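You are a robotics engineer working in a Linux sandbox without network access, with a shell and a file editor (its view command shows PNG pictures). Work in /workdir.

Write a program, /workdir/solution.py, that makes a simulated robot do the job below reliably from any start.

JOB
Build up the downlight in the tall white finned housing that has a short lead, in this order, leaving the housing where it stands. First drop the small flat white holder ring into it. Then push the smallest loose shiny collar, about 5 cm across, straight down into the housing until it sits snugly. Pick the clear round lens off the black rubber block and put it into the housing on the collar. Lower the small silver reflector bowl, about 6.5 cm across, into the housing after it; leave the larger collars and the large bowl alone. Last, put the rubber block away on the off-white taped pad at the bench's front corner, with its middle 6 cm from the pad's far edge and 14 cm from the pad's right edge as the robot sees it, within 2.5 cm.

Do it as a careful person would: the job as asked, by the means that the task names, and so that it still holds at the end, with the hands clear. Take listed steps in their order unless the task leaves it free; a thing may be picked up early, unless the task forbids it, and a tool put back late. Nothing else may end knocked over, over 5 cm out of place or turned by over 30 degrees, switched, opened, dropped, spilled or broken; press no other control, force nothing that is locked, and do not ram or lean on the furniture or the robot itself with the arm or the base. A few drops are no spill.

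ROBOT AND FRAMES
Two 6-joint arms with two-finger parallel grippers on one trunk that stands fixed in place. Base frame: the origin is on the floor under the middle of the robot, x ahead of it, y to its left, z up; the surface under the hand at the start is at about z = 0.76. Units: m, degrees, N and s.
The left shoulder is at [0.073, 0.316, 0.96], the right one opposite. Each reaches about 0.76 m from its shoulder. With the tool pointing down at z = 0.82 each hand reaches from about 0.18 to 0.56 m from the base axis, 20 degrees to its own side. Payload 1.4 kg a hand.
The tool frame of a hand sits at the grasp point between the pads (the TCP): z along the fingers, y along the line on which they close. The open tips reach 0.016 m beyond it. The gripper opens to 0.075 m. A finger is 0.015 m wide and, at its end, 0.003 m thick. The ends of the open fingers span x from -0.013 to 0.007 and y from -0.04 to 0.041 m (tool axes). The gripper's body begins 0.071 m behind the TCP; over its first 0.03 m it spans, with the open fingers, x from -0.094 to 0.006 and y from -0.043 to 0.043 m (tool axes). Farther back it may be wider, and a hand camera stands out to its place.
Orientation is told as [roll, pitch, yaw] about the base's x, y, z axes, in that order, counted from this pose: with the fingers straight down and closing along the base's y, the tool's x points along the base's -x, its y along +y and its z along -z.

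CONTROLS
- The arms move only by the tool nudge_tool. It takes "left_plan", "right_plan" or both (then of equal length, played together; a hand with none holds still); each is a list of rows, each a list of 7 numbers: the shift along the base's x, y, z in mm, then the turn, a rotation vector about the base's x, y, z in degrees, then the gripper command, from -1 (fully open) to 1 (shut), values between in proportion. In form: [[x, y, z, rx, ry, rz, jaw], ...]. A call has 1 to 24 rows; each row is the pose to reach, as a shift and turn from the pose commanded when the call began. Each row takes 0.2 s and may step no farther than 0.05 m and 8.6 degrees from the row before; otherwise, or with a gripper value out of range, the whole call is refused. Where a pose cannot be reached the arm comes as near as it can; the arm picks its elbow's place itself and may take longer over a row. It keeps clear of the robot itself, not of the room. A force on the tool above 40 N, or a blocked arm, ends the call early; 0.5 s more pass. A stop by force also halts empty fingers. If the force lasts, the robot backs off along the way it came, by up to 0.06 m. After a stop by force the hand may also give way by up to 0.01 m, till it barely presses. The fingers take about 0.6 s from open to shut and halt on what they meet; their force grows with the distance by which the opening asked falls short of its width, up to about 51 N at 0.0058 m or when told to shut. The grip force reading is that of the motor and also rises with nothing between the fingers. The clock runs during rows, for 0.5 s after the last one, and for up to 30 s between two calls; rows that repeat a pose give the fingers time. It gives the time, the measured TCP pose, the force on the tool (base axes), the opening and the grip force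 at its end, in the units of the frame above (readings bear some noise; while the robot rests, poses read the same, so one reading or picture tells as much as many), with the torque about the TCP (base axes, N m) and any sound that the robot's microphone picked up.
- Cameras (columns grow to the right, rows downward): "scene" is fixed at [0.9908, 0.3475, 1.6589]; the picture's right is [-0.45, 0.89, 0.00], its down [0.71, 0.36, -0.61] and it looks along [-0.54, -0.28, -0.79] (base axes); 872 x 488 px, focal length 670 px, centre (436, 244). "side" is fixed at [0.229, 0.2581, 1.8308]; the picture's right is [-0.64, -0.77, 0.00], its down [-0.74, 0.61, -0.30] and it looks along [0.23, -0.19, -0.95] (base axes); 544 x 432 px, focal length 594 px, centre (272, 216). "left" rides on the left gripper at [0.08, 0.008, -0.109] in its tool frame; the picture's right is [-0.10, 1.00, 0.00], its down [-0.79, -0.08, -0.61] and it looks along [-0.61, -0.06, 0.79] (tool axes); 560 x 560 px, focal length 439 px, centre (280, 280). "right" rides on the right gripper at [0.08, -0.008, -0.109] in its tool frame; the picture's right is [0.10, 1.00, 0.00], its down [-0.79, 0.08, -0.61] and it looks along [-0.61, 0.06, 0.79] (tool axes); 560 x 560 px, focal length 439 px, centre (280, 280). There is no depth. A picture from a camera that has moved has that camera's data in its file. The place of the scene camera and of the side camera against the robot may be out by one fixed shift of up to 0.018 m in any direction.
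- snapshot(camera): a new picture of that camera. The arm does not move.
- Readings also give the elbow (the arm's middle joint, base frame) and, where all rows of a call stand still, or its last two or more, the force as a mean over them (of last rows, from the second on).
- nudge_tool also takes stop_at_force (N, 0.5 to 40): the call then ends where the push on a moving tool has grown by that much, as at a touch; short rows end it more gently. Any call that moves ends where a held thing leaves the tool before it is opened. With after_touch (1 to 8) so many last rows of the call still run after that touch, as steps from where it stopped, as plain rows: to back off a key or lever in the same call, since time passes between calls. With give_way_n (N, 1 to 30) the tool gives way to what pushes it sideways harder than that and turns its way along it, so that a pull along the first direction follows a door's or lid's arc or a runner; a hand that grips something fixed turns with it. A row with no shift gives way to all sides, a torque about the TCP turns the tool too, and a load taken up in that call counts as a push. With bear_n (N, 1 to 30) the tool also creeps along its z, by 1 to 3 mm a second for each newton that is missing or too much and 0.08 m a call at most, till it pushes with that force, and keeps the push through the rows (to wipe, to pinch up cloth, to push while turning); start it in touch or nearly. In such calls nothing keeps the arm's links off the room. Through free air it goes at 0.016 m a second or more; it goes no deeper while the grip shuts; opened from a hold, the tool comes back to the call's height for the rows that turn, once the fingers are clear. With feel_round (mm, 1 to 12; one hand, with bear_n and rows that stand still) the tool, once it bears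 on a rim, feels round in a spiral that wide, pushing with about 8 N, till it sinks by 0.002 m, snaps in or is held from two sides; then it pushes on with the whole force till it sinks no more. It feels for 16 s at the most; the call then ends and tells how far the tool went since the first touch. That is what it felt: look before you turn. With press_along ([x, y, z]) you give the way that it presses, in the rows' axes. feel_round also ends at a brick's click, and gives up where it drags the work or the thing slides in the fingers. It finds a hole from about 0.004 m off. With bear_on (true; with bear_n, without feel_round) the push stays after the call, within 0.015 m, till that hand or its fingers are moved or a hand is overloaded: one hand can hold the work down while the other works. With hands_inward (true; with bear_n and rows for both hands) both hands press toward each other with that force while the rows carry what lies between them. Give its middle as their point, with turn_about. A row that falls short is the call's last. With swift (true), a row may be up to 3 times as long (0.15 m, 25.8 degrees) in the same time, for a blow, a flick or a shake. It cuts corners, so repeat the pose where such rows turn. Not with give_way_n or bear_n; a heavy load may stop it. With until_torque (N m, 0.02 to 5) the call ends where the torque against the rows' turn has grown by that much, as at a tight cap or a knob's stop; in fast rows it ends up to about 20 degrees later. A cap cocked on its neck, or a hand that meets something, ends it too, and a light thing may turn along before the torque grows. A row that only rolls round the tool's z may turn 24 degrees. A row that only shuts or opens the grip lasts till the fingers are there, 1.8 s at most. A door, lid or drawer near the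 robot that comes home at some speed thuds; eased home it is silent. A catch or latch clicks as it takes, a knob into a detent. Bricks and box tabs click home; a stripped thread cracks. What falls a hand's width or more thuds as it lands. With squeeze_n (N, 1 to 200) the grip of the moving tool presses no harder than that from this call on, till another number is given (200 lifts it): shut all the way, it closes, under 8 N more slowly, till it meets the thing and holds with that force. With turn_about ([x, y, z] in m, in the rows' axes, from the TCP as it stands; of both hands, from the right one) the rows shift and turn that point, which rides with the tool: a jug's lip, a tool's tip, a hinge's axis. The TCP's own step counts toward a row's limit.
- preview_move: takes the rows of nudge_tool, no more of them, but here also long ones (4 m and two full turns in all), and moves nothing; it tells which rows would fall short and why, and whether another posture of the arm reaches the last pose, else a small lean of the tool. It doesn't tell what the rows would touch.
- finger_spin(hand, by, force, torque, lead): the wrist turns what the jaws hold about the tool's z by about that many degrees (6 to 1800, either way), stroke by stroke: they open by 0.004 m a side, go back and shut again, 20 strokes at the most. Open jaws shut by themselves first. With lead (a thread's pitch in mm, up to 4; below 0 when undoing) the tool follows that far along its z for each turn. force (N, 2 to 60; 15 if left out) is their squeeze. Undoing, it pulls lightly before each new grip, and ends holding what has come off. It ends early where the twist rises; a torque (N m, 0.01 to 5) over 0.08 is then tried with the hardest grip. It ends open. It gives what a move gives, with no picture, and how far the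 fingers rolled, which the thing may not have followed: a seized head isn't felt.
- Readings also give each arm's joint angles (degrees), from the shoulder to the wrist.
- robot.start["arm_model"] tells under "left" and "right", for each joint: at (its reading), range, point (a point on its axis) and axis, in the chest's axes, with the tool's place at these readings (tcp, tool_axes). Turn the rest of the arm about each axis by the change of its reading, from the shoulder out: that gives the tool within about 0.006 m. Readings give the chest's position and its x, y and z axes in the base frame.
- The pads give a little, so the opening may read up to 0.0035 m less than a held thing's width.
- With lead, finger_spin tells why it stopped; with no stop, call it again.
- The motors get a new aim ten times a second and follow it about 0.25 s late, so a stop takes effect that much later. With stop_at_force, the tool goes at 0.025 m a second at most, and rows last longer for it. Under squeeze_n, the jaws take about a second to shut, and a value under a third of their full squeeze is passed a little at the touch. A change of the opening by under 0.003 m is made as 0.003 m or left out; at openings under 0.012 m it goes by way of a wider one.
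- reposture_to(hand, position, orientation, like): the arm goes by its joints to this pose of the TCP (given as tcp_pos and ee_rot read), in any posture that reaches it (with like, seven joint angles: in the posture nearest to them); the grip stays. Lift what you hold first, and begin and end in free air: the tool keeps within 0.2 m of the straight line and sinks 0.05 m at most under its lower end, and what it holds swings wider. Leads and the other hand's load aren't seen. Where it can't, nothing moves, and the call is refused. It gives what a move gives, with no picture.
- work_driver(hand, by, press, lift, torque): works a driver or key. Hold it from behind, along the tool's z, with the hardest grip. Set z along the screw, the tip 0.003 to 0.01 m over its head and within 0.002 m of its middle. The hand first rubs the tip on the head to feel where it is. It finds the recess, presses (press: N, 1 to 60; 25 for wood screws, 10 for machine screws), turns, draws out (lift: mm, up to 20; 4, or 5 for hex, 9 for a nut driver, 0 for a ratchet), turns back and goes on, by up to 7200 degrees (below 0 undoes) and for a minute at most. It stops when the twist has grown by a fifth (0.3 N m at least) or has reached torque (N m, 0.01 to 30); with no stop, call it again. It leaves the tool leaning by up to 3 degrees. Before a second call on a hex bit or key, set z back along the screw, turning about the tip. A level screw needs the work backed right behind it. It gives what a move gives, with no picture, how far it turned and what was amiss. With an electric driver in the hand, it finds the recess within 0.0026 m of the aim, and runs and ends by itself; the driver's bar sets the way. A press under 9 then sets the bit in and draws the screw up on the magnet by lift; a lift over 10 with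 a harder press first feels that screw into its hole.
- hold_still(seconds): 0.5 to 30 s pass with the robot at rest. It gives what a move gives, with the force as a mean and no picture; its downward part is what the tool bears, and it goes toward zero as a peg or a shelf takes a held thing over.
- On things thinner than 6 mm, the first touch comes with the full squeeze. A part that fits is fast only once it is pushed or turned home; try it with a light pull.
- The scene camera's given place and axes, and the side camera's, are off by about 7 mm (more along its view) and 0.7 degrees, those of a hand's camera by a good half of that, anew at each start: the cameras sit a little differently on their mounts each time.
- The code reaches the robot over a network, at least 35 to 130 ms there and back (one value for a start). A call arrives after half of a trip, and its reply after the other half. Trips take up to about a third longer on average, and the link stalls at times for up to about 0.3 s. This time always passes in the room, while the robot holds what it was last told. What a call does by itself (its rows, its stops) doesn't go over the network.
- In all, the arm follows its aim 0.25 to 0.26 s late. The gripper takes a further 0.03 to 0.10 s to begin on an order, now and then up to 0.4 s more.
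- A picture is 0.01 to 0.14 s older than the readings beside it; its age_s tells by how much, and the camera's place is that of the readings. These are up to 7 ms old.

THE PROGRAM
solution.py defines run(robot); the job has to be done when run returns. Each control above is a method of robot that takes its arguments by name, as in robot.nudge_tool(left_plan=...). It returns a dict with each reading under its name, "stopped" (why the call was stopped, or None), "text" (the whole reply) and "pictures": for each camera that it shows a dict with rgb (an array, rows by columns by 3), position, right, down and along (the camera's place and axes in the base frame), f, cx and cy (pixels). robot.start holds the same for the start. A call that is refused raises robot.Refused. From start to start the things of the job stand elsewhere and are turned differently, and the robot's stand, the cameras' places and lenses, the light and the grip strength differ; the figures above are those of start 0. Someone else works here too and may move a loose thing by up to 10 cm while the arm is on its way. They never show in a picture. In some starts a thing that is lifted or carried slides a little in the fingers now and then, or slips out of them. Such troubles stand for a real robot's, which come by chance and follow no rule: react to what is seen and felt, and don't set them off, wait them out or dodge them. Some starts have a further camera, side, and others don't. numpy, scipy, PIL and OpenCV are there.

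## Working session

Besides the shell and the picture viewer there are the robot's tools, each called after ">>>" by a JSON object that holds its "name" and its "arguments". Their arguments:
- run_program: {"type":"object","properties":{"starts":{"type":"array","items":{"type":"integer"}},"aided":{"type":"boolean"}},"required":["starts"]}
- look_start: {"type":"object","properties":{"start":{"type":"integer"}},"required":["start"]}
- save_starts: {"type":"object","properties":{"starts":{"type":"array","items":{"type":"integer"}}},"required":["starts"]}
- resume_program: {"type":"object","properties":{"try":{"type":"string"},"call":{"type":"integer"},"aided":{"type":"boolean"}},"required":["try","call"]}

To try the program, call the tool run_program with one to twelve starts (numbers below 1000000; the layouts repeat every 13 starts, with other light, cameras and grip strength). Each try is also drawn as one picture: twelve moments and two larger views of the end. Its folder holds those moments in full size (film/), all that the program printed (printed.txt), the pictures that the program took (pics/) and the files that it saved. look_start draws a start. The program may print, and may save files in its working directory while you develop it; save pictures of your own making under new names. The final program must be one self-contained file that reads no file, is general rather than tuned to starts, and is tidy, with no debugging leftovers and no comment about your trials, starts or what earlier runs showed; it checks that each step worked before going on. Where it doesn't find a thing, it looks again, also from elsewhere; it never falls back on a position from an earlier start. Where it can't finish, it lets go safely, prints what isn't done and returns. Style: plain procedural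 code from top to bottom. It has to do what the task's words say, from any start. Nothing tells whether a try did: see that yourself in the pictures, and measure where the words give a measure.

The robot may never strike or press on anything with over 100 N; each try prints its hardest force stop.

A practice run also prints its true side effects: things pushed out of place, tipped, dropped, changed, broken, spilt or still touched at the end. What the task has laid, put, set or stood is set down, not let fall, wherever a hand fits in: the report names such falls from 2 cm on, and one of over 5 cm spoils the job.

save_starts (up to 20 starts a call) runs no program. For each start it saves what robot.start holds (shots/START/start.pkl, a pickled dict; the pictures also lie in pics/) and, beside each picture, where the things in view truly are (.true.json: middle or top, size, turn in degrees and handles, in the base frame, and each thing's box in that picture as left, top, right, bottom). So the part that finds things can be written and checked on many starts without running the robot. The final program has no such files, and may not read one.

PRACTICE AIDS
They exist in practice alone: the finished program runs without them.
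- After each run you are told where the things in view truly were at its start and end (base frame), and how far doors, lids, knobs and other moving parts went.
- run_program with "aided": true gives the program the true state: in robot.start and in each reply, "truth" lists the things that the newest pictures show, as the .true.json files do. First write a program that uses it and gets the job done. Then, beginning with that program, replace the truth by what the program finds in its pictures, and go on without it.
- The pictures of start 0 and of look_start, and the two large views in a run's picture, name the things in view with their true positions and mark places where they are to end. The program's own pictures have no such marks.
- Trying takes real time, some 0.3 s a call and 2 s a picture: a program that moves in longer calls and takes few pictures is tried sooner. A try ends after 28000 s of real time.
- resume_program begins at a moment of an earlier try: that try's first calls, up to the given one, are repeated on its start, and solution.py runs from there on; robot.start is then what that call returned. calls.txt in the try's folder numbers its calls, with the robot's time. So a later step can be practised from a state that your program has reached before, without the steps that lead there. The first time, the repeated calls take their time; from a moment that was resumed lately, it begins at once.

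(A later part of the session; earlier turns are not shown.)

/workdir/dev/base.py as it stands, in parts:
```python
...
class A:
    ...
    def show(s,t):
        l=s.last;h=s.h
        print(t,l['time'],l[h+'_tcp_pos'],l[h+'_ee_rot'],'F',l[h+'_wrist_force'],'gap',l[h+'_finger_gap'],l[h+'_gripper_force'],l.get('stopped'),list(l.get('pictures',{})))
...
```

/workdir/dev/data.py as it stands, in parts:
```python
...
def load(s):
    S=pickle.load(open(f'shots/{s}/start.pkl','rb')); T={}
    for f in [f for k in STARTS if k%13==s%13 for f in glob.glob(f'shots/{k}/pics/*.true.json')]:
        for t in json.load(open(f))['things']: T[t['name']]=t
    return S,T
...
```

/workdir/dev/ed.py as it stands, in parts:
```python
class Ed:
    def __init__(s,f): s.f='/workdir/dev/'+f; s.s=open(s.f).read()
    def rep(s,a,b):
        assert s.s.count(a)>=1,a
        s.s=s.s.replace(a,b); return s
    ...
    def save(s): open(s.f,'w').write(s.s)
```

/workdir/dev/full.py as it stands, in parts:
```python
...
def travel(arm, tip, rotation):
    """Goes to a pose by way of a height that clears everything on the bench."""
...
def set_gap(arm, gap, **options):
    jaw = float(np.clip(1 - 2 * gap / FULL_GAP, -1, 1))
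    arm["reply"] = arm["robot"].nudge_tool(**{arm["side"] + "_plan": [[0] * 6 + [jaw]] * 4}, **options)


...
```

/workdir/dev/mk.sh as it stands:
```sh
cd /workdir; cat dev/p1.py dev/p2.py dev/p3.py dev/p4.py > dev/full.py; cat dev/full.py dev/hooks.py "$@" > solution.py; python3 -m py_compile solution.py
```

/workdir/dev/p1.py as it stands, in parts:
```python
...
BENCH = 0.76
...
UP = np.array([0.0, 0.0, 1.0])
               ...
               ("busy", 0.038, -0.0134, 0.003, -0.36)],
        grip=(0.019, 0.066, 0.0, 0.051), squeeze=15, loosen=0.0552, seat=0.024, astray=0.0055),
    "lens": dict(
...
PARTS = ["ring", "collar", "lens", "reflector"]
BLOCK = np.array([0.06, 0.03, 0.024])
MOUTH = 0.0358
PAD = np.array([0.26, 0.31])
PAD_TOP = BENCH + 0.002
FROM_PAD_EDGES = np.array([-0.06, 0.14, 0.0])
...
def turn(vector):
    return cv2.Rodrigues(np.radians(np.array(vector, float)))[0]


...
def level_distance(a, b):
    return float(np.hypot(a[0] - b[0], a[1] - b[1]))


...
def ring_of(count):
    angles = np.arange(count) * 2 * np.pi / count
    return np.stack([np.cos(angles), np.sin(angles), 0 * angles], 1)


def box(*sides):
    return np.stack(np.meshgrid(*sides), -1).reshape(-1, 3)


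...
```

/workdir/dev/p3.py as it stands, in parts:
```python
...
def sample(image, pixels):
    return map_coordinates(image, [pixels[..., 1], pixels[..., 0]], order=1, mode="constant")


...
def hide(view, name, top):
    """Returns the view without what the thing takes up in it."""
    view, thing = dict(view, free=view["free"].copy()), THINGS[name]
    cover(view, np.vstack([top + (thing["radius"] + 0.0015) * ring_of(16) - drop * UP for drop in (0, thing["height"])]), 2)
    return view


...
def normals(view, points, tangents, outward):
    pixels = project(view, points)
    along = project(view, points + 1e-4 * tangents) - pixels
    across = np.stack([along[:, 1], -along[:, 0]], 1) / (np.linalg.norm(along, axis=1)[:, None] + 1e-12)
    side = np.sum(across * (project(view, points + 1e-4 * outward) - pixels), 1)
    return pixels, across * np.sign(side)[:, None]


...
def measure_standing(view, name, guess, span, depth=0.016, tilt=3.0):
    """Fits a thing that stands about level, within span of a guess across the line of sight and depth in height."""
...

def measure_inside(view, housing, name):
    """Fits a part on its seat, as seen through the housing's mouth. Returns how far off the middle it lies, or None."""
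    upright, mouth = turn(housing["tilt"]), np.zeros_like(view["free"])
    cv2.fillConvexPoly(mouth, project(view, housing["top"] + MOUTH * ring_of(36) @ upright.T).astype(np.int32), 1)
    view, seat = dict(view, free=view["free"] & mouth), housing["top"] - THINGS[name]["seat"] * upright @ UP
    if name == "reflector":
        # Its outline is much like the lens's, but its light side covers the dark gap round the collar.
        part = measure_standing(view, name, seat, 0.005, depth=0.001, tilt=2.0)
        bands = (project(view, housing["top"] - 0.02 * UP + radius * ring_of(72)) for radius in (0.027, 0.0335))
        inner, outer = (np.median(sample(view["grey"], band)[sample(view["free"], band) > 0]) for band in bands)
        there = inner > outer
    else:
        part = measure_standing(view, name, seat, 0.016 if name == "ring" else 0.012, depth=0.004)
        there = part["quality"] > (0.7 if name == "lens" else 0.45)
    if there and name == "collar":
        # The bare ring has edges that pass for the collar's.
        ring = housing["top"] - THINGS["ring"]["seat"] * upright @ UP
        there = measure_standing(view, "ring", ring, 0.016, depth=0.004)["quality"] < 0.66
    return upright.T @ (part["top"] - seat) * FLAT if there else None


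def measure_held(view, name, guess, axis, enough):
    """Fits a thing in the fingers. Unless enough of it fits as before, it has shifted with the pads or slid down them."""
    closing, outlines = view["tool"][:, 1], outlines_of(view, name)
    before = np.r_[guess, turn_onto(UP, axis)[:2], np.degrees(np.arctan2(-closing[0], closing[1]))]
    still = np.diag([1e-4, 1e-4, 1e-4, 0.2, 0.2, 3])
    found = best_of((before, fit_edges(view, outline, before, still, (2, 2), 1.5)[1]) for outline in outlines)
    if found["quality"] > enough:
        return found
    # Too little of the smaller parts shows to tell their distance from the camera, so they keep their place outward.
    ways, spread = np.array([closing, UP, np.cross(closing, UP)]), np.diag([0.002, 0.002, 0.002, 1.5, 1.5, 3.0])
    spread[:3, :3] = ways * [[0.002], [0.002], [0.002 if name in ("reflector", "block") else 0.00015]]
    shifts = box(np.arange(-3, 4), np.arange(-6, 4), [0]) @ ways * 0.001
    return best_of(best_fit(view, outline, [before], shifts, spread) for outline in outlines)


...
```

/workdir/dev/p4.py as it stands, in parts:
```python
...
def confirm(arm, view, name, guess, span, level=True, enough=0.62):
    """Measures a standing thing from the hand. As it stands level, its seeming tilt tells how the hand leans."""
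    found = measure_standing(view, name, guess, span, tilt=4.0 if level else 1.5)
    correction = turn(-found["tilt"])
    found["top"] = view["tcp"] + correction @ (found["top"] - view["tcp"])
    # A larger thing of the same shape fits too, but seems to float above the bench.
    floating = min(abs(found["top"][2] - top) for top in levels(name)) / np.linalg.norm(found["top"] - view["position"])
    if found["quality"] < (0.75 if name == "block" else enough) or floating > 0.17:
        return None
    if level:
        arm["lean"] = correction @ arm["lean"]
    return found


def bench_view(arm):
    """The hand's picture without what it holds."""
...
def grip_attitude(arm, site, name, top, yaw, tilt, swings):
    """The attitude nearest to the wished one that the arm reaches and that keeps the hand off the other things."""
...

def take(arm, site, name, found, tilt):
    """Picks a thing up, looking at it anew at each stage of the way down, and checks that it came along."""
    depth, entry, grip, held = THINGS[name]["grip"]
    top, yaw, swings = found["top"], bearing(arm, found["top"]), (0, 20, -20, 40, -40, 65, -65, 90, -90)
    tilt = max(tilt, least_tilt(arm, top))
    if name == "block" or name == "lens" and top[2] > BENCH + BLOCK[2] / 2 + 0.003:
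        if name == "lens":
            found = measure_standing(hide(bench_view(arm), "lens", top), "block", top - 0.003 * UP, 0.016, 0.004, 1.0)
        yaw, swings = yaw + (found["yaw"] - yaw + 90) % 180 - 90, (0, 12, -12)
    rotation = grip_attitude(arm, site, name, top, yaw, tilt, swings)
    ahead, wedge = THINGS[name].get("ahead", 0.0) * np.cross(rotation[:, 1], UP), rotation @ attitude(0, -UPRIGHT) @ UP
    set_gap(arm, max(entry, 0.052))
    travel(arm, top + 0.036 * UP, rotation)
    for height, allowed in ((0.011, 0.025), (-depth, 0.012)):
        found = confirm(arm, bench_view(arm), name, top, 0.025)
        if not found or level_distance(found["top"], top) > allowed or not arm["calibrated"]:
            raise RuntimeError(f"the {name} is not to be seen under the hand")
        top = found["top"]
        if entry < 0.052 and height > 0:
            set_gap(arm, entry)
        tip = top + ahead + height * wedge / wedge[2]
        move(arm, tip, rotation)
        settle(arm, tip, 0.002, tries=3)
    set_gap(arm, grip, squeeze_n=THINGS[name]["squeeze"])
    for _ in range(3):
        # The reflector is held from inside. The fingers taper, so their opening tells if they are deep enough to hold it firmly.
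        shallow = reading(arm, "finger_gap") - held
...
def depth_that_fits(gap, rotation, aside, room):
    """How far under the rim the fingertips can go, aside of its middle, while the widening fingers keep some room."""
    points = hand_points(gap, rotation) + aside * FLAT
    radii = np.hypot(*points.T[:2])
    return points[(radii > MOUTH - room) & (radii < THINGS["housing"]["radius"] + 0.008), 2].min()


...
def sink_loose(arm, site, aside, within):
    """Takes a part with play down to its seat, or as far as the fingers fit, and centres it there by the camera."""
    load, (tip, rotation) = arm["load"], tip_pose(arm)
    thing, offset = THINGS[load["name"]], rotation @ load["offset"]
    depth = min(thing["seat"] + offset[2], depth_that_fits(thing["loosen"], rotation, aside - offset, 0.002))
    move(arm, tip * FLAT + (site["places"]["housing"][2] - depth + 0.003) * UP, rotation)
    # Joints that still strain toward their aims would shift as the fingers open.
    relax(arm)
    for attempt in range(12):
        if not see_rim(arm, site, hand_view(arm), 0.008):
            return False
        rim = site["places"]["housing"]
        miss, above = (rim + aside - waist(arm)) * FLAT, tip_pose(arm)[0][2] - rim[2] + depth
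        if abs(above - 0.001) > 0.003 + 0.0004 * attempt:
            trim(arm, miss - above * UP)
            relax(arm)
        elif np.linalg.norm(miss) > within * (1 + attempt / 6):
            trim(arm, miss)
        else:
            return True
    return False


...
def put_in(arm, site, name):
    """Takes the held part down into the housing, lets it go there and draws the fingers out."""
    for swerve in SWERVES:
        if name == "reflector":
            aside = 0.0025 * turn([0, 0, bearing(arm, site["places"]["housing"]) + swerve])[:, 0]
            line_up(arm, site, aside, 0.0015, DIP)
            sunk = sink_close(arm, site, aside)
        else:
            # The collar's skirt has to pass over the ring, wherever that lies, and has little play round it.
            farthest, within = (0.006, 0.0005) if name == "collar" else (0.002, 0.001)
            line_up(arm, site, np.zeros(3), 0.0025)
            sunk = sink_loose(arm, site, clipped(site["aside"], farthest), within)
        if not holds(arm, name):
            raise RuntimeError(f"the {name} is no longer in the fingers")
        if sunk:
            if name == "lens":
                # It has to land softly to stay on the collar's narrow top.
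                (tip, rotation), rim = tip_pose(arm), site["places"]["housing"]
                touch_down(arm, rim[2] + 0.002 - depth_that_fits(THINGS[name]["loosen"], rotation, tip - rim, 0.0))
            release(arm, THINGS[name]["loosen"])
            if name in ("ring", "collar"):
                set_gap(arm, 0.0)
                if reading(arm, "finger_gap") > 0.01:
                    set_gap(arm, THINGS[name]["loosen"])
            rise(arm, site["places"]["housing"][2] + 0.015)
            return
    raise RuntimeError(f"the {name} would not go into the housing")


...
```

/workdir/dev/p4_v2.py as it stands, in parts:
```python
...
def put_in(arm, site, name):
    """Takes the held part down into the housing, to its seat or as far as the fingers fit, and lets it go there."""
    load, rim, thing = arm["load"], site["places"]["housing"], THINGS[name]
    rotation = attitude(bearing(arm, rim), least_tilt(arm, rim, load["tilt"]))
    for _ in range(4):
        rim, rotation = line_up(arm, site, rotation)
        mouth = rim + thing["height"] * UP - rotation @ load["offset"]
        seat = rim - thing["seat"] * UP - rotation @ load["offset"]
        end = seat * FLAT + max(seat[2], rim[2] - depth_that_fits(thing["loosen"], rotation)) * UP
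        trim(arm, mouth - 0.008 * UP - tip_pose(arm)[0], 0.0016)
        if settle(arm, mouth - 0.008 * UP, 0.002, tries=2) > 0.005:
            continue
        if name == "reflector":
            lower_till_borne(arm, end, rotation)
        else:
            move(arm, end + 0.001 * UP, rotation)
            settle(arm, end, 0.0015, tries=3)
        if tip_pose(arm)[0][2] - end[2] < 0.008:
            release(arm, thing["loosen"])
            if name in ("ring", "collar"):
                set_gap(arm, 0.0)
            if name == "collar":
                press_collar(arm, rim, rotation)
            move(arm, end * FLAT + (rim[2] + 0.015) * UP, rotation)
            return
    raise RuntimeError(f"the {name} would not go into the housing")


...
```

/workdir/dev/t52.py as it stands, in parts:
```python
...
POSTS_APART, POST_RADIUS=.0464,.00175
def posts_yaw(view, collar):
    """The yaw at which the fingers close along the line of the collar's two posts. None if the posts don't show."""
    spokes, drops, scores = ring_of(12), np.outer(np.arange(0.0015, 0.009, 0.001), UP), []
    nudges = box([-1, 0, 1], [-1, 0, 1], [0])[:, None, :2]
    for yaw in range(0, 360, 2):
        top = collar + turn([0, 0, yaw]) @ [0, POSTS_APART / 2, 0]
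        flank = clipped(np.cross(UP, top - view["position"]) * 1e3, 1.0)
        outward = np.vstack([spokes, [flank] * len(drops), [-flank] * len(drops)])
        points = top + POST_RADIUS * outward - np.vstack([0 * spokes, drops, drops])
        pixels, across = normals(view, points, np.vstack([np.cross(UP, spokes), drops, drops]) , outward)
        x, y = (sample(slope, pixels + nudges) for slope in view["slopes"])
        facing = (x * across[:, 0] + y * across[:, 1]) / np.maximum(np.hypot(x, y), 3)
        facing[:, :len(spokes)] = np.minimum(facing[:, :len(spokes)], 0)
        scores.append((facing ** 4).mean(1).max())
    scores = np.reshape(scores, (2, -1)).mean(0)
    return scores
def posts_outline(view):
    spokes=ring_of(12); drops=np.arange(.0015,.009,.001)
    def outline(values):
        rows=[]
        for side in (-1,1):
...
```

```bash
cd /workdir/dev; cat ed.py; cat > /tmp/e.py <<'E'
import sys; sys.path.insert(0,'/workdir/dev')
from ed import Ed
Ed('p1.py').rep('''        grip=(0.019, 0.066, 0.0, 0.051), squeeze=15, loosen=0.0552, seat=0.024, astray=0.0055),''',
'''        grip=(0.0075, 0.03, 0.041, 0.033), ahead=0.0015, squeeze=200, loosen=0.029, seat=0.024, astray=0.0035),''').rep(
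'''BLOCK = np.array([0.06, 0.03, 0.024])
''','''BLOCK = np.array([0.06, 0.03, 0.024])
# Two thin posts stand on the collar. Spread between them, the fingers are slim enough to take it down to its seat.
POSTS_APART, POST_RADIUS = 0.0464, 0.00175
''').save()
Ed('p3.py').rep('''def measure_inside(view, housing, name):''','''def posts_yaw(view, collar):
    """The yaw at which the fingers close along the line of the collar's posts. None if their tops and sides don't show."""
    spokes, drops, scores = ring_of(12), np.outer(np.arange(0.0015, 0.009, 0.001), UP), []
    nudges = box([-1, 0, 1], [-1, 0, 1], [0])[:, None, :2]
    for yaw in range(0, 360, 2):
        top = collar + turn([0, 0, yaw]) @ [0, POSTS_APART / 2, 0]
        flank = np.cross(UP, top - view["position"]) / level_distance(top, view["position"])
        outward = np.vstack([spokes, [flank] * len(drops), [-flank] * len(drops)])
        points = top + POST_RADIUS * outward - np.vstack([0 * spokes, drops, drops])
        pixels, across = normals(view, points, np.vstack([np.cross(UP, spokes), drops, drops]), outward)
        x, y = (sample(slope, pixels + nudges) for slope in view["slopes"])
        facing = (x * across[:, 0] + y * across[:, 1]) / np.maximum(np.hypot(x, y), 3)
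        # The tops are lighter than what lies round them.
        facing[:, :len(spokes)] = np.minimum(facing[:, :len(spokes)], 0)
        scores.append((facing ** 4).mean(1).max())
    both = np.reshape(scores, (2, -1)).mean(0)
    return 2.0 * both.argmax() if both.max() > 0.45 else None


def measure_inside(view, housing, name):''').rep(
'''    # Too little of the smaller parts shows to tell their distance from the camera, so they keep their place outward.''',
'''    # Too little of the flat parts shows to tell their distance from the camera, so they keep their place outward.''').rep(
'''[0.002 if name in ("reflector", "block") else 0.00015]''','''[0.00015 if name in ("ring", "lens") else 0.002]''').save()
Ed('p4.py').rep('''    correction = turn(-found["tilt"])
''','''    if name == "collar":
        found["yaw"] = posts_yaw(view, found["top"])
    correction = turn(-found["tilt"])
''').rep('''def take(arm, site, name, found, tilt):''','''def see_below(arm, name, top, allowed):
    """Measures a thing that is expected right under the hand."""
    found = confirm(arm, bench_view(arm), name, top, 0.025)
    if not found or level_distance(found["top"], top) > allowed or not arm["calibrated"]:
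        raise RuntimeError(f"the {name} is not to be seen under the hand")
    return found


def take(arm, site, name, found, tilt):''').rep('''    if name == "block" or name == "lens" and top[2] > BENCH + BLOCK[2] / 2 + 0.003:
        if name == "lens":
            found = measure_standing(hide(bench_view(arm), "lens", top), "block", top - 0.003 * UP, 0.016, 0.004, 1.0)
        yaw, swings = yaw + (found["yaw"] - yaw + 90) % 180 - 90, (0, 12, -12)
''','''    on_block = name == "lens" and top[2] > BENCH + BLOCK[2] / 2 + 0.003
    set_gap(arm, max(entry, 0.052))
    if on_block:
        found = measure_standing(hide(bench_view(arm), "lens", top), "block", top - 0.003 * UP, 0.016, 0.004, 1.0)
    if name == "collar":
        travel(arm, top + 0.036 * UP, grip_attitude(arm, site, name, top, yaw, tilt, swings))
        found = see_below(arm, name, top, 0.025)
        top = found["top"]
        if found["yaw"] is None:
            raise RuntimeError("the collar's posts are not to be seen")
    if on_block or name in ("collar", "block"):
        yaw, swings = yaw + (found["yaw"] - yaw + 90) % 180 - 90, (0,) if name == "collar" else (0, 12, -12)
''').rep('''    set_gap(arm, max(entry, 0.052))
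    travel(arm, top + 0.036 * UP, rotation)
''','''    travel(arm, top + 0.036 * UP, rotation)
''').rep('''        found = confirm(arm, bench_view(arm), name, top, 0.025)
        if not found or level_distance(found["top"], top) > allowed or not arm["calibrated"]:
            raise RuntimeError(f"the {name} is not to be seen under the hand")
        top = found["top"]
''','''        top = see_below(arm, name, top, allowed)["top"]
''').rep('''    depth = min(thing["seat"] + offset[2], depth_that_fits(thing["loosen"], rotation, aside - offset, 0.002))
''','''    gap, clear = max(thing["loosen"], thing["grip"][3]), 0.004 if load["name"] == "collar" else 0.0
    depth = min(thing["seat"] + offset[2] - clear, depth_that_fits(gap, rotation, aside - offset, 0.002))
''').rep('''            if name in ("ring", "collar"):
''','''            if name == "ring":
''').save()
E
python3 /tmp/e.py; cd ..; cat > dev/x48.py <<'E'

PARTS=['ring','collar']
def put_block_away(site): return True
def centre_collar(arm,site,aside): pass
E
sh dev/mk.sh dev/x48.py; diff dev/p4_v12.py dev/p4.py | head -80
```

```text
class Ed:
    def __init__(s,f): s.f='/workdir/dev/'+f; s.s=open(s.f).read()
    def rep(s,a,b):
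        assert s.s.count(a)>=1,a
        s.s=s.s.replace(a,b); return s
    def sub(s,a,b,new):
        i=s.s.index(a); j=s.s.index(b,i+1) if b else len(s.s); s.s=s.s[:i]+new+s.s[j:]; return s
    def save(s): open(s.f,'w').write(s.s)
48a49,50
>     if name == "collar":
>         found["yaw"] = posts_yaw(view, found["top"])
143a146,153
> def see_below(arm, name, top, allowed):
>     """Measures a thing that is expected right under the hand."""
>     found = confirm(arm, bench_view(arm), name, top, 0.025)
>     if not found or level_distance(found["top"], top) > allowed or not arm["calibrated"]:
>         raise RuntimeError(f"the {name} is not to be seen under the hand")
>     return found
> 
> 
149,152c159,170
<     if name == "block" or name == "lens" and top[2] > BENCH + BLOCK[2] / 2 + 0.003:
<         if name == "lens":
<             found = measure_standing(hide(bench_view(arm), "lens", top), "block", top - 0.003 * UP, 0.016, 0.004, 1.0)
<         yaw, swings = yaw + (found["yaw"] - yaw + 90) % 180 - 90, (0, 12, -12)
---
>     on_block = name == "lens" and top[2] > BENCH + BLOCK[2] / 2 + 0.003
>     set_gap(arm, max(entry, 0.052))
>     if on_block:
>         found = measure_standing(hide(bench_view(arm), "lens", top), "block", top - 0.003 * UP, 0.016, 0.004, 1.0)
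>     if name == "collar":
>         travel(arm, top + 0.036 * UP, grip_attitude(arm, site, name, top, yaw, tilt, swings))
>         found = see_below(arm, name, top, 0.025)
>         top = found["top"]
>         if found["yaw"] is None:
>             raise RuntimeError("the collar's posts are not to be seen")
>     if on_block or name in ("collar", "block"):
>         yaw, swings = yaw + (found["yaw"] - yaw + 90) % 180 - 90, (0,) if name == "collar" else (0, 12, -12)
155d172
<     set_gap(arm, max(entry, 0.052))
158,161c175
<         found = confirm(arm, bench_view(arm), name, top, 0.025)
<         if not found or level_distance(found["top"], top) > allowed or not arm["calibrated"]:
<             raise RuntimeError(f"the {name} is not to be seen under the hand")
<         top = found["top"]
---
>         top = see_below(arm, name, top, allowed)["top"]
301c315,316
<     depth = min(thing["seat"] + offset[2], depth_that_fits(thing["loosen"], rotation, aside - offset, 0.002))
---
>     gap, clear = max(thing["loosen"], thing["grip"][3]), 0.004 if load["name"] == "collar" else 0.0
>     depth = min(thing["seat"] + offset[2] - clear, depth_that_fits(gap, rotation, aside - offset, 0.002))
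364c379
<             if name in ("ring", "collar"):
---
>             if name == "ring":
```

>>> {"name": "run_program", "arguments": {"starts": [177,178,179,180,181,182], "aided": true}}

```text
start 177: the program ran to its end; ended at 91 s after 105 calls; force stops 0; side effects: none; picture: runs/095_start177/film.png
truly, at the start (base frame, m): holder ring middle [0.593, 0.202, 0.762], turned 20.0 degrees; downlight housing middle [0.572, 0.058, 0.794], turned 121.0 degrees; reflector collar middle [0.41, -0.01, 0.774], turned -90.0 degrees; first housing mouth top [0.572, 0.058, 0.775], turned 129.0 degrees; lens middle [0.39, 0.09, 0.785], turned -90.0 degrees; reflector middle [0.43, 0.19, 0.776], turned -90.0 degrees; rubber block middle [0.39, 0.09, 0.772], turned -90.0 degrees; taped work pad top [0.384, -0.232, 0.762], turned -90.0 degrees; right torque collar middle [0.375, -0.355, 0.971], turned to 60.0 degrees (shut 0.0, open 200.0); electric screwdriver middle [0.376, -0.355, 1.085], turned -60.0 degrees; right driver bit middle [0.374, -0.355, 0.917], turned to -0.0 degrees (shut 0.0, open 360.0); tissue paper middle [0.36, 0.306, 0.762], its own corners [[0.351, 0.303, 0.764], [0.356, 0.297, 0.76], [0.369, 0.308, 0.76], [0.363, 0.315, 0.76]], 100% lying open; tissue paper middle [0.314, -0.265, 0.762], its own corners [[0.274, -0.246, 0.762], [0.295, -0.305, 0.762], [0.353, -0.283, 0.762], [0.332, -0.225, 0.762]], 100% lying open; right start lever middle [0.388, -0.376, 1.057], turned to -0.0 degrees (shut 0.0, open 4.0); large reflector collar middle [0.418, 0.652, 0.78], turned -22.0 degrees; small downlight housing middle [0.541, -0.219, 0.783], turned -90.0 degrees
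truly, at the end (base frame, m): holder ring middle [0.572, 0.058, 0.778], turned 11.0 degrees; downlight housing middle [0.572, 0.058, 0.794], turned 121.0 degrees; reflector collar middle [0.571, 0.057, 0.79], turned -118.0 degrees; first housing mouth top [0.572, 0.058, 0.775], turned 129.0 degrees; lens middle [0.39, 0.09, 0.785], turned -90.0 degrees; reflector middle [0.43, 0.19, 0.776], turned -90.0 degrees; rubber block middle [0.39, 0.09, 0.772], turned -90.0 degrees; taped work pad top [0.384, -0.232, 0.762], turned -90.0 degrees; downlight lead middle [0.616, 0.081, 0.764]; lead connector middle [0.655, 0.084, 0.763], turned 91.0 degrees; screw bag middle [0.672, -0.111, 0.784]; electric screwdriver middle [0.376, -0.355, 1.085], turned -60.0 degrees; right torque collar middle [0.375, -0.355, 0.971], turned to 60.0 degrees (shut 0.0, open 200.0); right start lever middle [0.388, -0.376, 1.057], turned to -0.0 degrees (shut 0.0, open 4.0); right driver bit middle [0.374, -0.355, 0.917], turned to -0.0 degrees (shut 0.0, open 360.0); small downlight housing middle [0.541, -0.219, 0.783], turned -90.0 degrees
truly, parts that move: right torque collar turns from 0 (shut) to 200 (open) degrees: 60 at the start, 60 to 60 on the way, 60 at the end; right driver bit turns from 0 (shut) to 360 (open) degrees: -0 at the start, -0 to -0 on the way, -0 at the end; right start lever turns from 0 (shut) to 4 (open) degrees: -0 at the start, -0 to -0 on the way, -0 at the end
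done
calls 105 pics 35 real 107 s cpu 8

start 178: the program ran to its end; ended at 157 s after 178 calls; force stops 0; side effects: none; picture: runs/095_start178/film.png
truly, at the start (base frame, m): holder ring middle [0.62, 0.364, 0.762], turned 21.0 degrees; downlight housing middle [0.62, 0.203, 0.794], turned -34.0 degrees; reflector collar middle [0.41, 0.09, 0.774], turned -90.0 degrees; first housing mouth top [0.62, 0.203, 0.775], turned -26.0 degrees; lens middle [0.39, 0.19, 0.785], turned -90.0 degrees; reflector middle [0.43, 0.29, 0.776], turned -90.0 degrees; rubber block middle [0.39, 0.19, 0.772], turned -90.0 degrees; taped work pad top [0.384, -0.132, 0.762], turned -90.0 degrees; right driver bit middle [0.375, -0.255, 0.917], turned to -0.0 degrees (shut 0.0, open 360.0); right torque collar middle [0.375, -0.255, 0.971], turned to 60.0 degrees (shut 0.0, open 200.0); tape roll middle [0.499, -0.318, 0.786], turned -90.0 degrees; LED test bulb middle [0.417, -0.451, 0.69], turned 0.0 degrees; right start lever middle [0.388, -0.276, 1.057], turned to -0.0 degrees (shut 0.0, open 4.0); rail light plug middle [0.554, -0.461, 0.701], turned 180.0 degrees; electric screwdriver middle [0.376, -0.255, 1.085], turned -60.0 degrees; tissue paper middle [0.314, -0.165, 0.762], its own corners [[0.274, -0.146, 0.762], [0.295, -0.205, 0.762], [0.353, -0.183, 0.762], [0.332, -0.125, 0.762]], 100% lying open
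truly, at the end (base frame, m): holder ring middle [0.624, 0.202, 0.778], turned -20.0 degrees; downlight housing middle [0.62, 0.203, 0.794], turned -34.0 degrees; reflector collar middle [0.622, 0.204, 0.79], turned -99.0 degrees; first housing mouth top [0.62, 0.203, 0.775], turned -26.0 degrees; lens middle [0.39, 0.19, 0.785], turned -90.0 degrees; reflector middle [0.43, 0.29, 0.776], turned -90.0 degrees; rubber block middle [0.39, 0.19, 0.772], turned -90.0 degrees; taped work pad top [0.384, -0.132, 0.762], turned -90.0 degrees; right driver bit middle [0.375, -0.255, 0.917], turned to -0.0 degrees (shut 0.0, open 360.0); right torque collar middle [0.375, -0.255, 0.971], turned to 60.0 degrees (shut 0.0, open 200.0); tape roll middle [0.499, -0.318, 0.786], turned -90.0 degrees; downlight lead middle [0.59, 0.163, 0.764]; LED test bulb middle [0.417, -0.451, 0.69], turned 0.0 degrees; lead connector middle [0.557, 0.143, 0.763], turned -64.0 degrees; right start lever middle [0.388, -0.276, 1.057], turned to -0.0 degrees (shut 0.0, open 4.0); rail light plug middle [0.554, -0.461, 0.701], turned 180.0 degrees
truly, parts that move: right driver bit turns from 0 (shut) to 360 (open) degrees: -0 at the start, -0 to -0 on the way, -0 at the end; right torque collar turns from 0 (shut) to 200 (open) degrees: 60 at the start, 60 to 60 on the way, 60 at the end; right start lever turns from 0 (shut) to 4 (open) degrees: -0 at the start, -0 to -0 on the way, -0 at the end
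ring: the ring is not to be seen under the hand
ring: stopped (left hand): the held thing left the tool; the commanded pose is now the mea
ring: the fingers missed the ring
done
calls 178 pics 59 real 188 s cpu 16

start 179: the program ran to its end; ended at 120 s after 133 calls; force stops 0; side effects: none; picture: runs/095_start179/film.png
truly, at the start (base frame, m): holder ring middle [0.58, 0.275, 0.762], turned 167.0 degrees; downlight housing middle [0.516, 0.05, 0.794], turned 4.0 degrees; reflector collar middle [0.41, -0.01, 0.774], turned -90.0 degrees; first housing mouth top [0.516, 0.05, 0.775], turned 12.0 degrees; lens middle [0.39, 0.09, 0.785], turned -90.0 degrees; reflector middle [0.43, 0.19, 0.776], turned -90.0 degrees; rubber block middle [0.39, 0.09, 0.772], turned -90.0 degrees; taped work pad top [0.384, -0.232, 0.762], turned -90.0 degrees; right torque collar middle [0.375, -0.355, 0.971], turned to 60.0 degrees (shut 0.0, open 200.0); electric screwdriver middle [0.376, -0.355, 1.085], turned -60.0 degrees; right driver bit middle [0.374, -0.355, 0.917], turned to -0.0 degrees (shut 0.0, open 360.0); tissue paper middle [0.314, -0.265, 0.762], its own corners [[0.274, -0.246, 0.762], [0.295, -0.305, 0.762], [0.353, -0.283, 0.762], [0.332, -0.225, 0.762]], 100% lying open; tissue paper middle [0.36, 0.306, 0.762], its own corners [[0.351, 0.303, 0.764], [0.356, 0.297, 0.76], [0.369, 0.308, 0.76], [0.363, 0.315, 0.76]], 100% lying open; right start lever middle [0.388, -0.376, 1.057], turned to -0.0 degrees (shut 0.0, open 4.0); large reflector collar middle [0.418, 0.652, 0.78], turned -22.0 degrees; lead connector middle [0.502, -0.036, 0.763], turned -27.0 degrees
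truly, at the end (base frame, m): holder ring middle [0.513, 0.052, 0.778], turned 143.0 degrees; downlight housing middle [0.516, 0.05, 0.794], turned 4.0 degrees; reflector collar middle [0.514, 0.052, 0.79], turned -118.0 degrees; first housing mouth top [0.516, 0.05, 0.775], turned 12.0 degrees; lens middle [0.39, 0.09, 0.785], turned -90.0 degrees; reflector middle [0.43, 0.19, 0.776], turned -90.0 degrees; rubber block middle [0.39, 0.09, 0.772], turned -90.0 degrees; taped work pad top [0.384, -0.232, 0.762], turned -90.0 degrees; downlight lead middle [0.516, 0.0, 0.764]; lead connector middle [0.502, -0.036, 0.763], turned -27.0 degrees; screw bag middle [0.673, -0.112, 0.783]; electric screwdriver middle [0.376, -0.355, 1.085], turned -60.0 degrees; right torque collar middle [0.375, -0.355, 0.971], turned to 60.0 degrees (shut 0.0, open 200.0); right start lever middle [0.388, -0.376, 1.057], turned to -0.0 degrees (shut 0.0, open 4.0); small downlight housing middle [0.541, -0.219, 0.783], turned -90.0 degrees; right driver bit middle [0.374, -0.355, 0.917], turned to -0.0 degrees (shut 0.0, open 360.0)
truly, parts that move: right torque collar turns from 0 (shut) to 200 (open) degrees: 60 at the start, 60 to 60 on the way, 60 at the end; right driver bit turns from 0 (shut) to 360 (open) degrees: -0 at the start, -0 to -0 on the way, -0 at the end; right start lever turns from 0 (shut) to 4 (open) degrees: -0 at the start, -0 to -0 on the way, -0 at the end; first housing left screw turns from 1800 (shut) to 0 (open) degrees: -0 at the start, -0 to -0 on the way, -0 at the end
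ring: the ring is not to be seen under the hand
done
calls 133 pics 39 real 143 s cpu 11

start 180: the program ran to its end; ended at 93 s after 114 calls; force stops 0; side effects: none; picture: runs/095_start180/film.png
truly, at the start (base frame, m): holder ring middle [0.493, 0.3, 0.762], turned -178.0 degrees; downlight housing middle [0.543, 0.145, 0.794], turned 35.0 degrees; reflector collar middle [0.36, 0.04, 0.774], turned -90.0 degrees; first housing mouth top [0.543, 0.145, 0.775], turned 43.0 degrees; lens middle [0.34, 0.14, 0.785], turned -90.0 degrees; reflector middle [0.38, 0.24, 0.776], turned -90.0 degrees; rubber block middle [0.34, 0.14, 0.772], turned -90.0 degrees; taped work pad top [0.334, -0.182, 0.762], turned -90.0 degrees; right driver bit middle [0.325, -0.305, 0.917], turned to -0.0 degrees (shut 0.0, open 360.0); tape roll middle [0.449, -0.368, 0.786], turned -90.0 degrees; right torque collar middle [0.325, -0.305, 0.971], turned to 60.0 degrees (shut 0.0, open 200.0); right start lever middle [0.338, -0.326, 1.057], turned to -0.0 degrees (shut 0.0, open 4.0); LED test bulb middle [0.367, -0.501, 0.69], turned 0.0 degrees; rail light plug middle [0.504, -0.511, 0.701], turned 180.0 degrees; electric screwdriver middle [0.326, -0.305, 1.085], turned -60.0 degrees; tissue paper middle [0.264, -0.215, 0.762], its own corners [[0.224, -0.196, 0.762], [0.245, -0.255, 0.762], [0.303, -0.233, 0.762], [0.282, -0.175, 0.762]], 100% lying open
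truly, at the end (base frame, m): holder ring middle [0.541, 0.146, 0.778], turned 169.0 degrees; downlight housing middle [0.543, 0.145, 0.794], turned 35.0 degrees; reflector collar middle [0.54, 0.147, 0.79], turned -108.0 degrees; first housing mouth top [0.543, 0.145, 0.775], turned 43.0 degrees; lens middle [0.34, 0.14, 0.785], turned -90.0 degrees; reflector middle [0.38, 0.24, 0.776], turned -90.0 degrees; rubber block middle [0.34, 0.14, 0.772], turned -90.0 degrees; taped work pad top [0.334, -0.182, 0.762], turned -90.0 degrees; right driver bit middle [0.325, -0.305, 0.917], turned to -0.0 degrees (shut 0.0, open 360.0); tape roll middle [0.449, -0.368, 0.786], turned -90.0 degrees; right torque collar middle [0.325, -0.305, 0.971], turned to 60.0 degrees (shut 0.0, open 200.0); downlight lead middle [0.569, 0.103, 0.764]; lead connector middle [0.575, 0.064, 0.763], turned 5.0 degrees; right start lever middle [0.338, -0.326, 1.057], turned to -0.0 degrees (shut 0.0, open 4.0); LED test bulb middle [0.367, -0.501, 0.69], turned 0.0 degrees; rail light plug middle [0.504, -0.511, 0.701], turned 180.0 degrees
truly, parts that move: right driver bit turns from 0 (shut) to 360 (open) degrees: -0 at the start, -0 to -0 on the way, -0 at the end; right torque collar turns from 0 (shut) to 200 (open) degrees: 60 at the start, 60 to 60 on the way, 60 at the end; right start lever turns from 0 (shut) to 4 (open) degrees: -0 at the start, -0 to -0 on the way, -0 at the end
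done
calls 114 pics 38 real 123 s cpu 9

start 181: the program ran to its end; ended at 102 s after 117 calls; force stops 0; side effects: none; picture: runs/095_start181/film.png
truly, at the start (base frame, m): holder ring middle [0.437, 0.376, 0.762], turned 149.0 degrees; downlight housing middle [0.575, 0.148, 0.794], turned 71.0 degrees; reflector collar middle [0.41, 0.09, 0.774], turned -90.0 degrees; first housing mouth top [0.575, 0.148, 0.775], turned 79.0 degrees; lens middle [0.39, 0.19, 0.785], turned -90.0 degrees; reflector middle [0.43, 0.29, 0.776], turned -90.0 degrees; rubber block middle [0.39, 0.19, 0.772], turned -90.0 degrees; taped work pad top [0.384, -0.132, 0.762], turned -90.0 degrees; right driver bit middle [0.375, -0.255, 0.917], turned to -0.0 degrees (shut 0.0, open 360.0); right torque collar middle [0.375, -0.255, 0.971], turned to 60.0 degrees (shut 0.0, open 200.0); tape roll middle [0.499, -0.318, 0.786], turned -90.0 degrees; LED test bulb middle [0.417, -0.451, 0.69], turned 0.0 degrees; right start lever middle [0.388, -0.276, 1.057], turned to -0.0 degrees (shut 0.0, open 4.0); rail light plug middle [0.554, -0.461, 0.701], turned 180.0 degrees; electric screwdriver middle [0.376, -0.255, 1.085], turned -60.0 degrees; tissue paper middle [0.314, -0.165, 0.762], its own corners [[0.274, -0.146, 0.762], [0.295, -0.205, 0.762], [0.353, -0.183, 0.762], [0.332, -0.125, 0.762]], 100% lying open
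truly, at the end (base frame, m): holder ring middle [0.575, 0.148, 0.778], turned 141.0 degrees; downlight housing middle [0.575, 0.148, 0.794], turned 71.0 degrees; reflector collar middle [0.575, 0.147, 0.79], turned -104.0 degrees; first housing mouth top [0.575, 0.148, 0.775], turned 79.0 degrees; lens middle [0.39, 0.19, 0.785], turned -90.0 degrees; reflector middle [0.43, 0.29, 0.776], turned -90.0 degrees; rubber block middle [0.39, 0.19, 0.772], turned -90.0 degrees; taped work pad top [0.384, -0.132, 0.762], turned -90.0 degrees; right driver bit middle [0.375, -0.255, 0.917], turned to -0.0 degrees (shut 0.0, open 360.0); downlight lead middle [0.621, 0.129, 0.764]; right torque collar middle [0.375, -0.255, 0.971], turned to 60.0 degrees (shut 0.0, open 200.0); tape roll middle [0.499, -0.318, 0.786], turned -90.0 degrees; lead connector middle [0.649, 0.102, 0.763], turned 41.0 degrees; LED test bulb middle [0.417, -0.451, 0.69], turned 0.0 degrees; right start lever middle [0.388, -0.276, 1.057], turned to -0.0 degrees (shut 0.0, open 4.0); screw bag middle [0.673, -0.012, 0.783]
truly, parts that move: right driver bit turns from 0 (shut) to 360 (open) degrees: -0 at the start, -0 to -0 on the way, -0 at the end; right torque collar turns from 0 (shut) to 200 (open) degrees: 60 at the start, 60 to 60 on the way, 60 at the end; right start lever turns from 0 (shut) to 4 (open) degrees: -0 at the start, -0 to -0 on the way, -0 at the end
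done
calls 117 pics 37 real 131 s cpu 9

start 182: the program ran to its end; ended at 88 s after 104 calls; force stops 0; side effects: none; picture: runs/095_start182/film.png
truly, at the start (base frame, m): holder ring middle [0.568, 0.358, 0.762], turned 149.0 degrees; downlight housing middle [0.655, 0.204, 0.794], turned -23.0 degrees; reflector collar middle [0.46, 0.14, 0.774], turned -90.0 degrees; first housing mouth top [0.655, 0.204, 0.775], turned -15.0 degrees; lens middle [0.44, 0.24, 0.785], turned -90.0 degrees; reflector middle [0.48, 0.34, 0.776], turned -90.0 degrees; rubber block middle [0.44, 0.24, 0.772], turned -90.0 degrees; taped work pad top [0.434, -0.082, 0.762], turned -90.0 degrees; right driver bit middle [0.425, -0.205, 0.917], turned to -0.0 degrees (shut 0.0, open 360.0); right torque collar middle [0.425, -0.205, 0.971], turned to 60.0 degrees (shut 0.0, open 200.0); tape roll middle [0.549, -0.268, 0.786], turned -90.0 degrees; right start lever middle [0.438, -0.226, 1.057], turned to -0.0 degrees (shut 0.0, open 4.0); tissue paper middle [0.364, -0.115, 0.762], its own corners [[0.324, -0.096, 0.762], [0.345, -0.155, 0.762], [0.403, -0.133, 0.762], [0.382, -0.075, 0.762]], 100% lying open; LED test bulb middle [0.467, -0.401, 0.69], turned 0.0 degrees; electric screwdriver middle [0.426, -0.205, 1.085], turned -60.0 degrees; right direction switch middle [0.404, -0.218, 1.143], slid to -0.0 (shut 0.0, open 0.01)
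truly, at the end (base frame, m): holder ring middle [0.654, 0.205, 0.778], turned 133.0 degrees; downlight housing middle [0.655, 0.204, 0.794], turned -23.0 degrees; reflector collar middle [0.654, 0.206, 0.79], turned -100.0 degrees; first housing mouth top [0.655, 0.204, 0.775], turned -15.0 degrees; lens middle [0.44, 0.24, 0.785], turned -90.0 degrees; reflector middle [0.48, 0.34, 0.776], turned -90.0 degrees; rubber block middle [0.44, 0.24, 0.772], turned -90.0 degrees; taped work pad top [0.434, -0.082, 0.762], turned -90.0 degrees; right driver bit middle [0.425, -0.205, 0.917], turned to -0.0 degrees (shut 0.0, open 360.0); right torque collar middle [0.425, -0.205, 0.971], turned to 60.0 degrees (shut 0.0, open 200.0); downlight lead middle [0.634, 0.159, 0.764]; tape roll middle [0.549, -0.268, 0.786], turned -90.0 degrees; right start lever middle [0.438, -0.226, 1.057], turned to -0.0 degrees (shut 0.0, open 4.0); lead connector middle [0.604, 0.133, 0.763], turned -53.0 degrees; tissue paper middle [0.364, -0.115, 0.762], its own corners [[0.324, -0.096, 0.762], [0.345, -0.155, 0.762], [0.403, -0.133, 0.762], [0.382, -0.075, 0.762]], 100% lying open; LED test bulb middle [0.467, -0.401, 0.69], turned 0.0 degrees
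truly, parts that move: right driver bit turns from 0 (shut) to 360 (open) degrees: -0 at the start, -0 to -0 on the way, -0 at the end; right torque collar turns from 0 (shut) to 200 (open) degrees: 60 at the start, 60 to 60 on the way, 60 at the end; right start lever turns from 0 (shut) to 4 (open) degrees: -0 at the start, -0 to -0 on the way, -0 at the end; right direction switch slides from 0 (shut) to 10 (open) mm: -0 at the start, -0 to -0 on the way, -0 at the end
done
calls 104 pics 35 real 108 s cpu 9
```

```bash
cd /workdir; ls; ls dev; wc -l dev/p*.py; cat dev/mk.sh
```

```text
__pycache__
dev
mont.py
pics
runs
shots
solution.py
start0
tab.py
an4.py
an4b.py
an4c.py
an5.py
an6.py
ba.py
base.py
cal.py
core.py
core_old.py
cs.sh
data.py
dbg.py
e1.py
e10.py
e11.py
e12.py
e13.py
e2.py
e3.py
e4.py
e5.py
e6.py
e7.py
e8.py
e9.py
ed.py
final_v11.py
final_v12.py
fing.py
full.py
hooks.py
ins.py
kin.py
lg.py
meas.py
mk.sh
p1.py
p1_v10.py
p1_v11.py
p1_v12.py
p1_v3.py
p1_v4.py
p1_v5.py
p1_v6.py
p1_v7.py
p1_v8.py
p1_v9.py
p2.py
p2_v10.py
p2_v11.py
p2_v12.py
p2_v2.py
p2_v3.py
p2_v4.py
p2_v5.py
p2_v6.py
p2_v7.py
p2_v8.py
p2_v9.py
p3.py
p3_v1.py
p3_v10.py
p3_v11.py
p3_v12.py
p3_v2.py
p3_v3.py
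p3_v4.py
p3_v5.py
p3_v6.py
p3_v7.py
p3_v8.py
p3_v9.py
p4.py
p4_v1.py
p4_v10.py
p4_v11.py
p4_v12.py
p4_v2.py
p4_v3.py
p4_v4.py
p4_v5.py
p4_v6.py
p4_v7.py
p4_v8.py
p4_v9.py
pairs.py
peek.py
rect.py
rz.py
show.py
sm.sh
t1.py
t10.py
t11.py
t12.py
t13.py
t14.py
t15.py
t16.py
t17.py
t18.py
t19.py
t2.py
t20.py
t21.py
t22.py
t23.py
t24.py
t25.py
t26.py
t27.py
t3.py
t30.py
t31.py
t32.py
t33.py
t34.py
t35.py
t36.py
t37.py
t38.py
t39.py
t4.py
t40.py
t43.py
t46.py
t47.py
t48.py
t49.py
t5.py
t50.py
t51.py
t52.py
t6.py
t7.py
t8.py
t9.py
tips.py
tr.sh
tri.py
view.py
vis.py
x1.py
x10.py
x11.py
x12.py
x13.py
x14.py
x15.py
x16.py
x17.py
x18.py
x19.py
x2.py
x20.py
x21.py
x22.py
x23.py
x24.py
x3.py
x4.py
x40.py
x41.py
x42.py
x43.py
x44.py
x45.py
x46.py
x47.py
x48.py
x5.py
x6.py
x7.py
x8.py
x9.py
xr.py
   145 dev/p1.py
   143 dev/p1_v10.py
   143 dev/p1_v11.py
   143 dev/p1_v12.py
   129 dev/p1_v3.py
   129 dev/p1_v4.py
   137 dev/p1_v5.py
   138 dev/p1_v6.py
   143 dev/p1_v7.py
   143 dev/p1_v8.py
   143 dev/p1_v9.py
   231 dev/p2.py
   228 dev/p2_v10.py
   228 dev/p2_v11.py
   231 dev/p2_v12.py
   173 dev/p2_v2.py
   193 dev/p2_v3.py
   193 dev/p2_v4.py
   197 dev/p2_v5.py
   218 dev/p2_v6.py
   228 dev/p2_v7.py
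   228 dev/p2_v8.py
   228 dev/p2_v9.py
   322 dev/p3.py
   248 dev/p3_v1.py
   303 dev/p3_v10.py
   303 dev/p3_v11.py
   303 dev/p3_v12.py
   274 dev/p3_v2.py
   275 dev/p3_v3.py
   275 dev/p3_v4.py
   294 dev/p3_v5.py
   294 dev/p3_v6.py
   299 dev/p3_v7.py
   299 dev/p3_v8.py
   299 dev/p3_v9.py
   576 dev/p4.py
   401 dev/p4_v1.py
   543 dev/p4_v10.py
   556 dev/p4_v11.py
   561 dev/p4_v12.py
   403 dev/p4_v2.py
   452 dev/p4_v3.py
   455 dev/p4_v4.py
   484 dev/p4_v5.py
   484 dev/p4_v6.py
   499 dev/p4_v7.py
   498 dev/p4_v8.py
   521 dev/p4_v9.py
    26 dev/pairs.py
     8 dev/peek.py
 14367 total
cd /workdir; cat dev/p1.py dev/p2.py dev/p3.py dev/p4.py > dev/full.py; cat dev/full.py dev/hooks.py "$@" > solution.py; python3 -m py_compile solution.py
```

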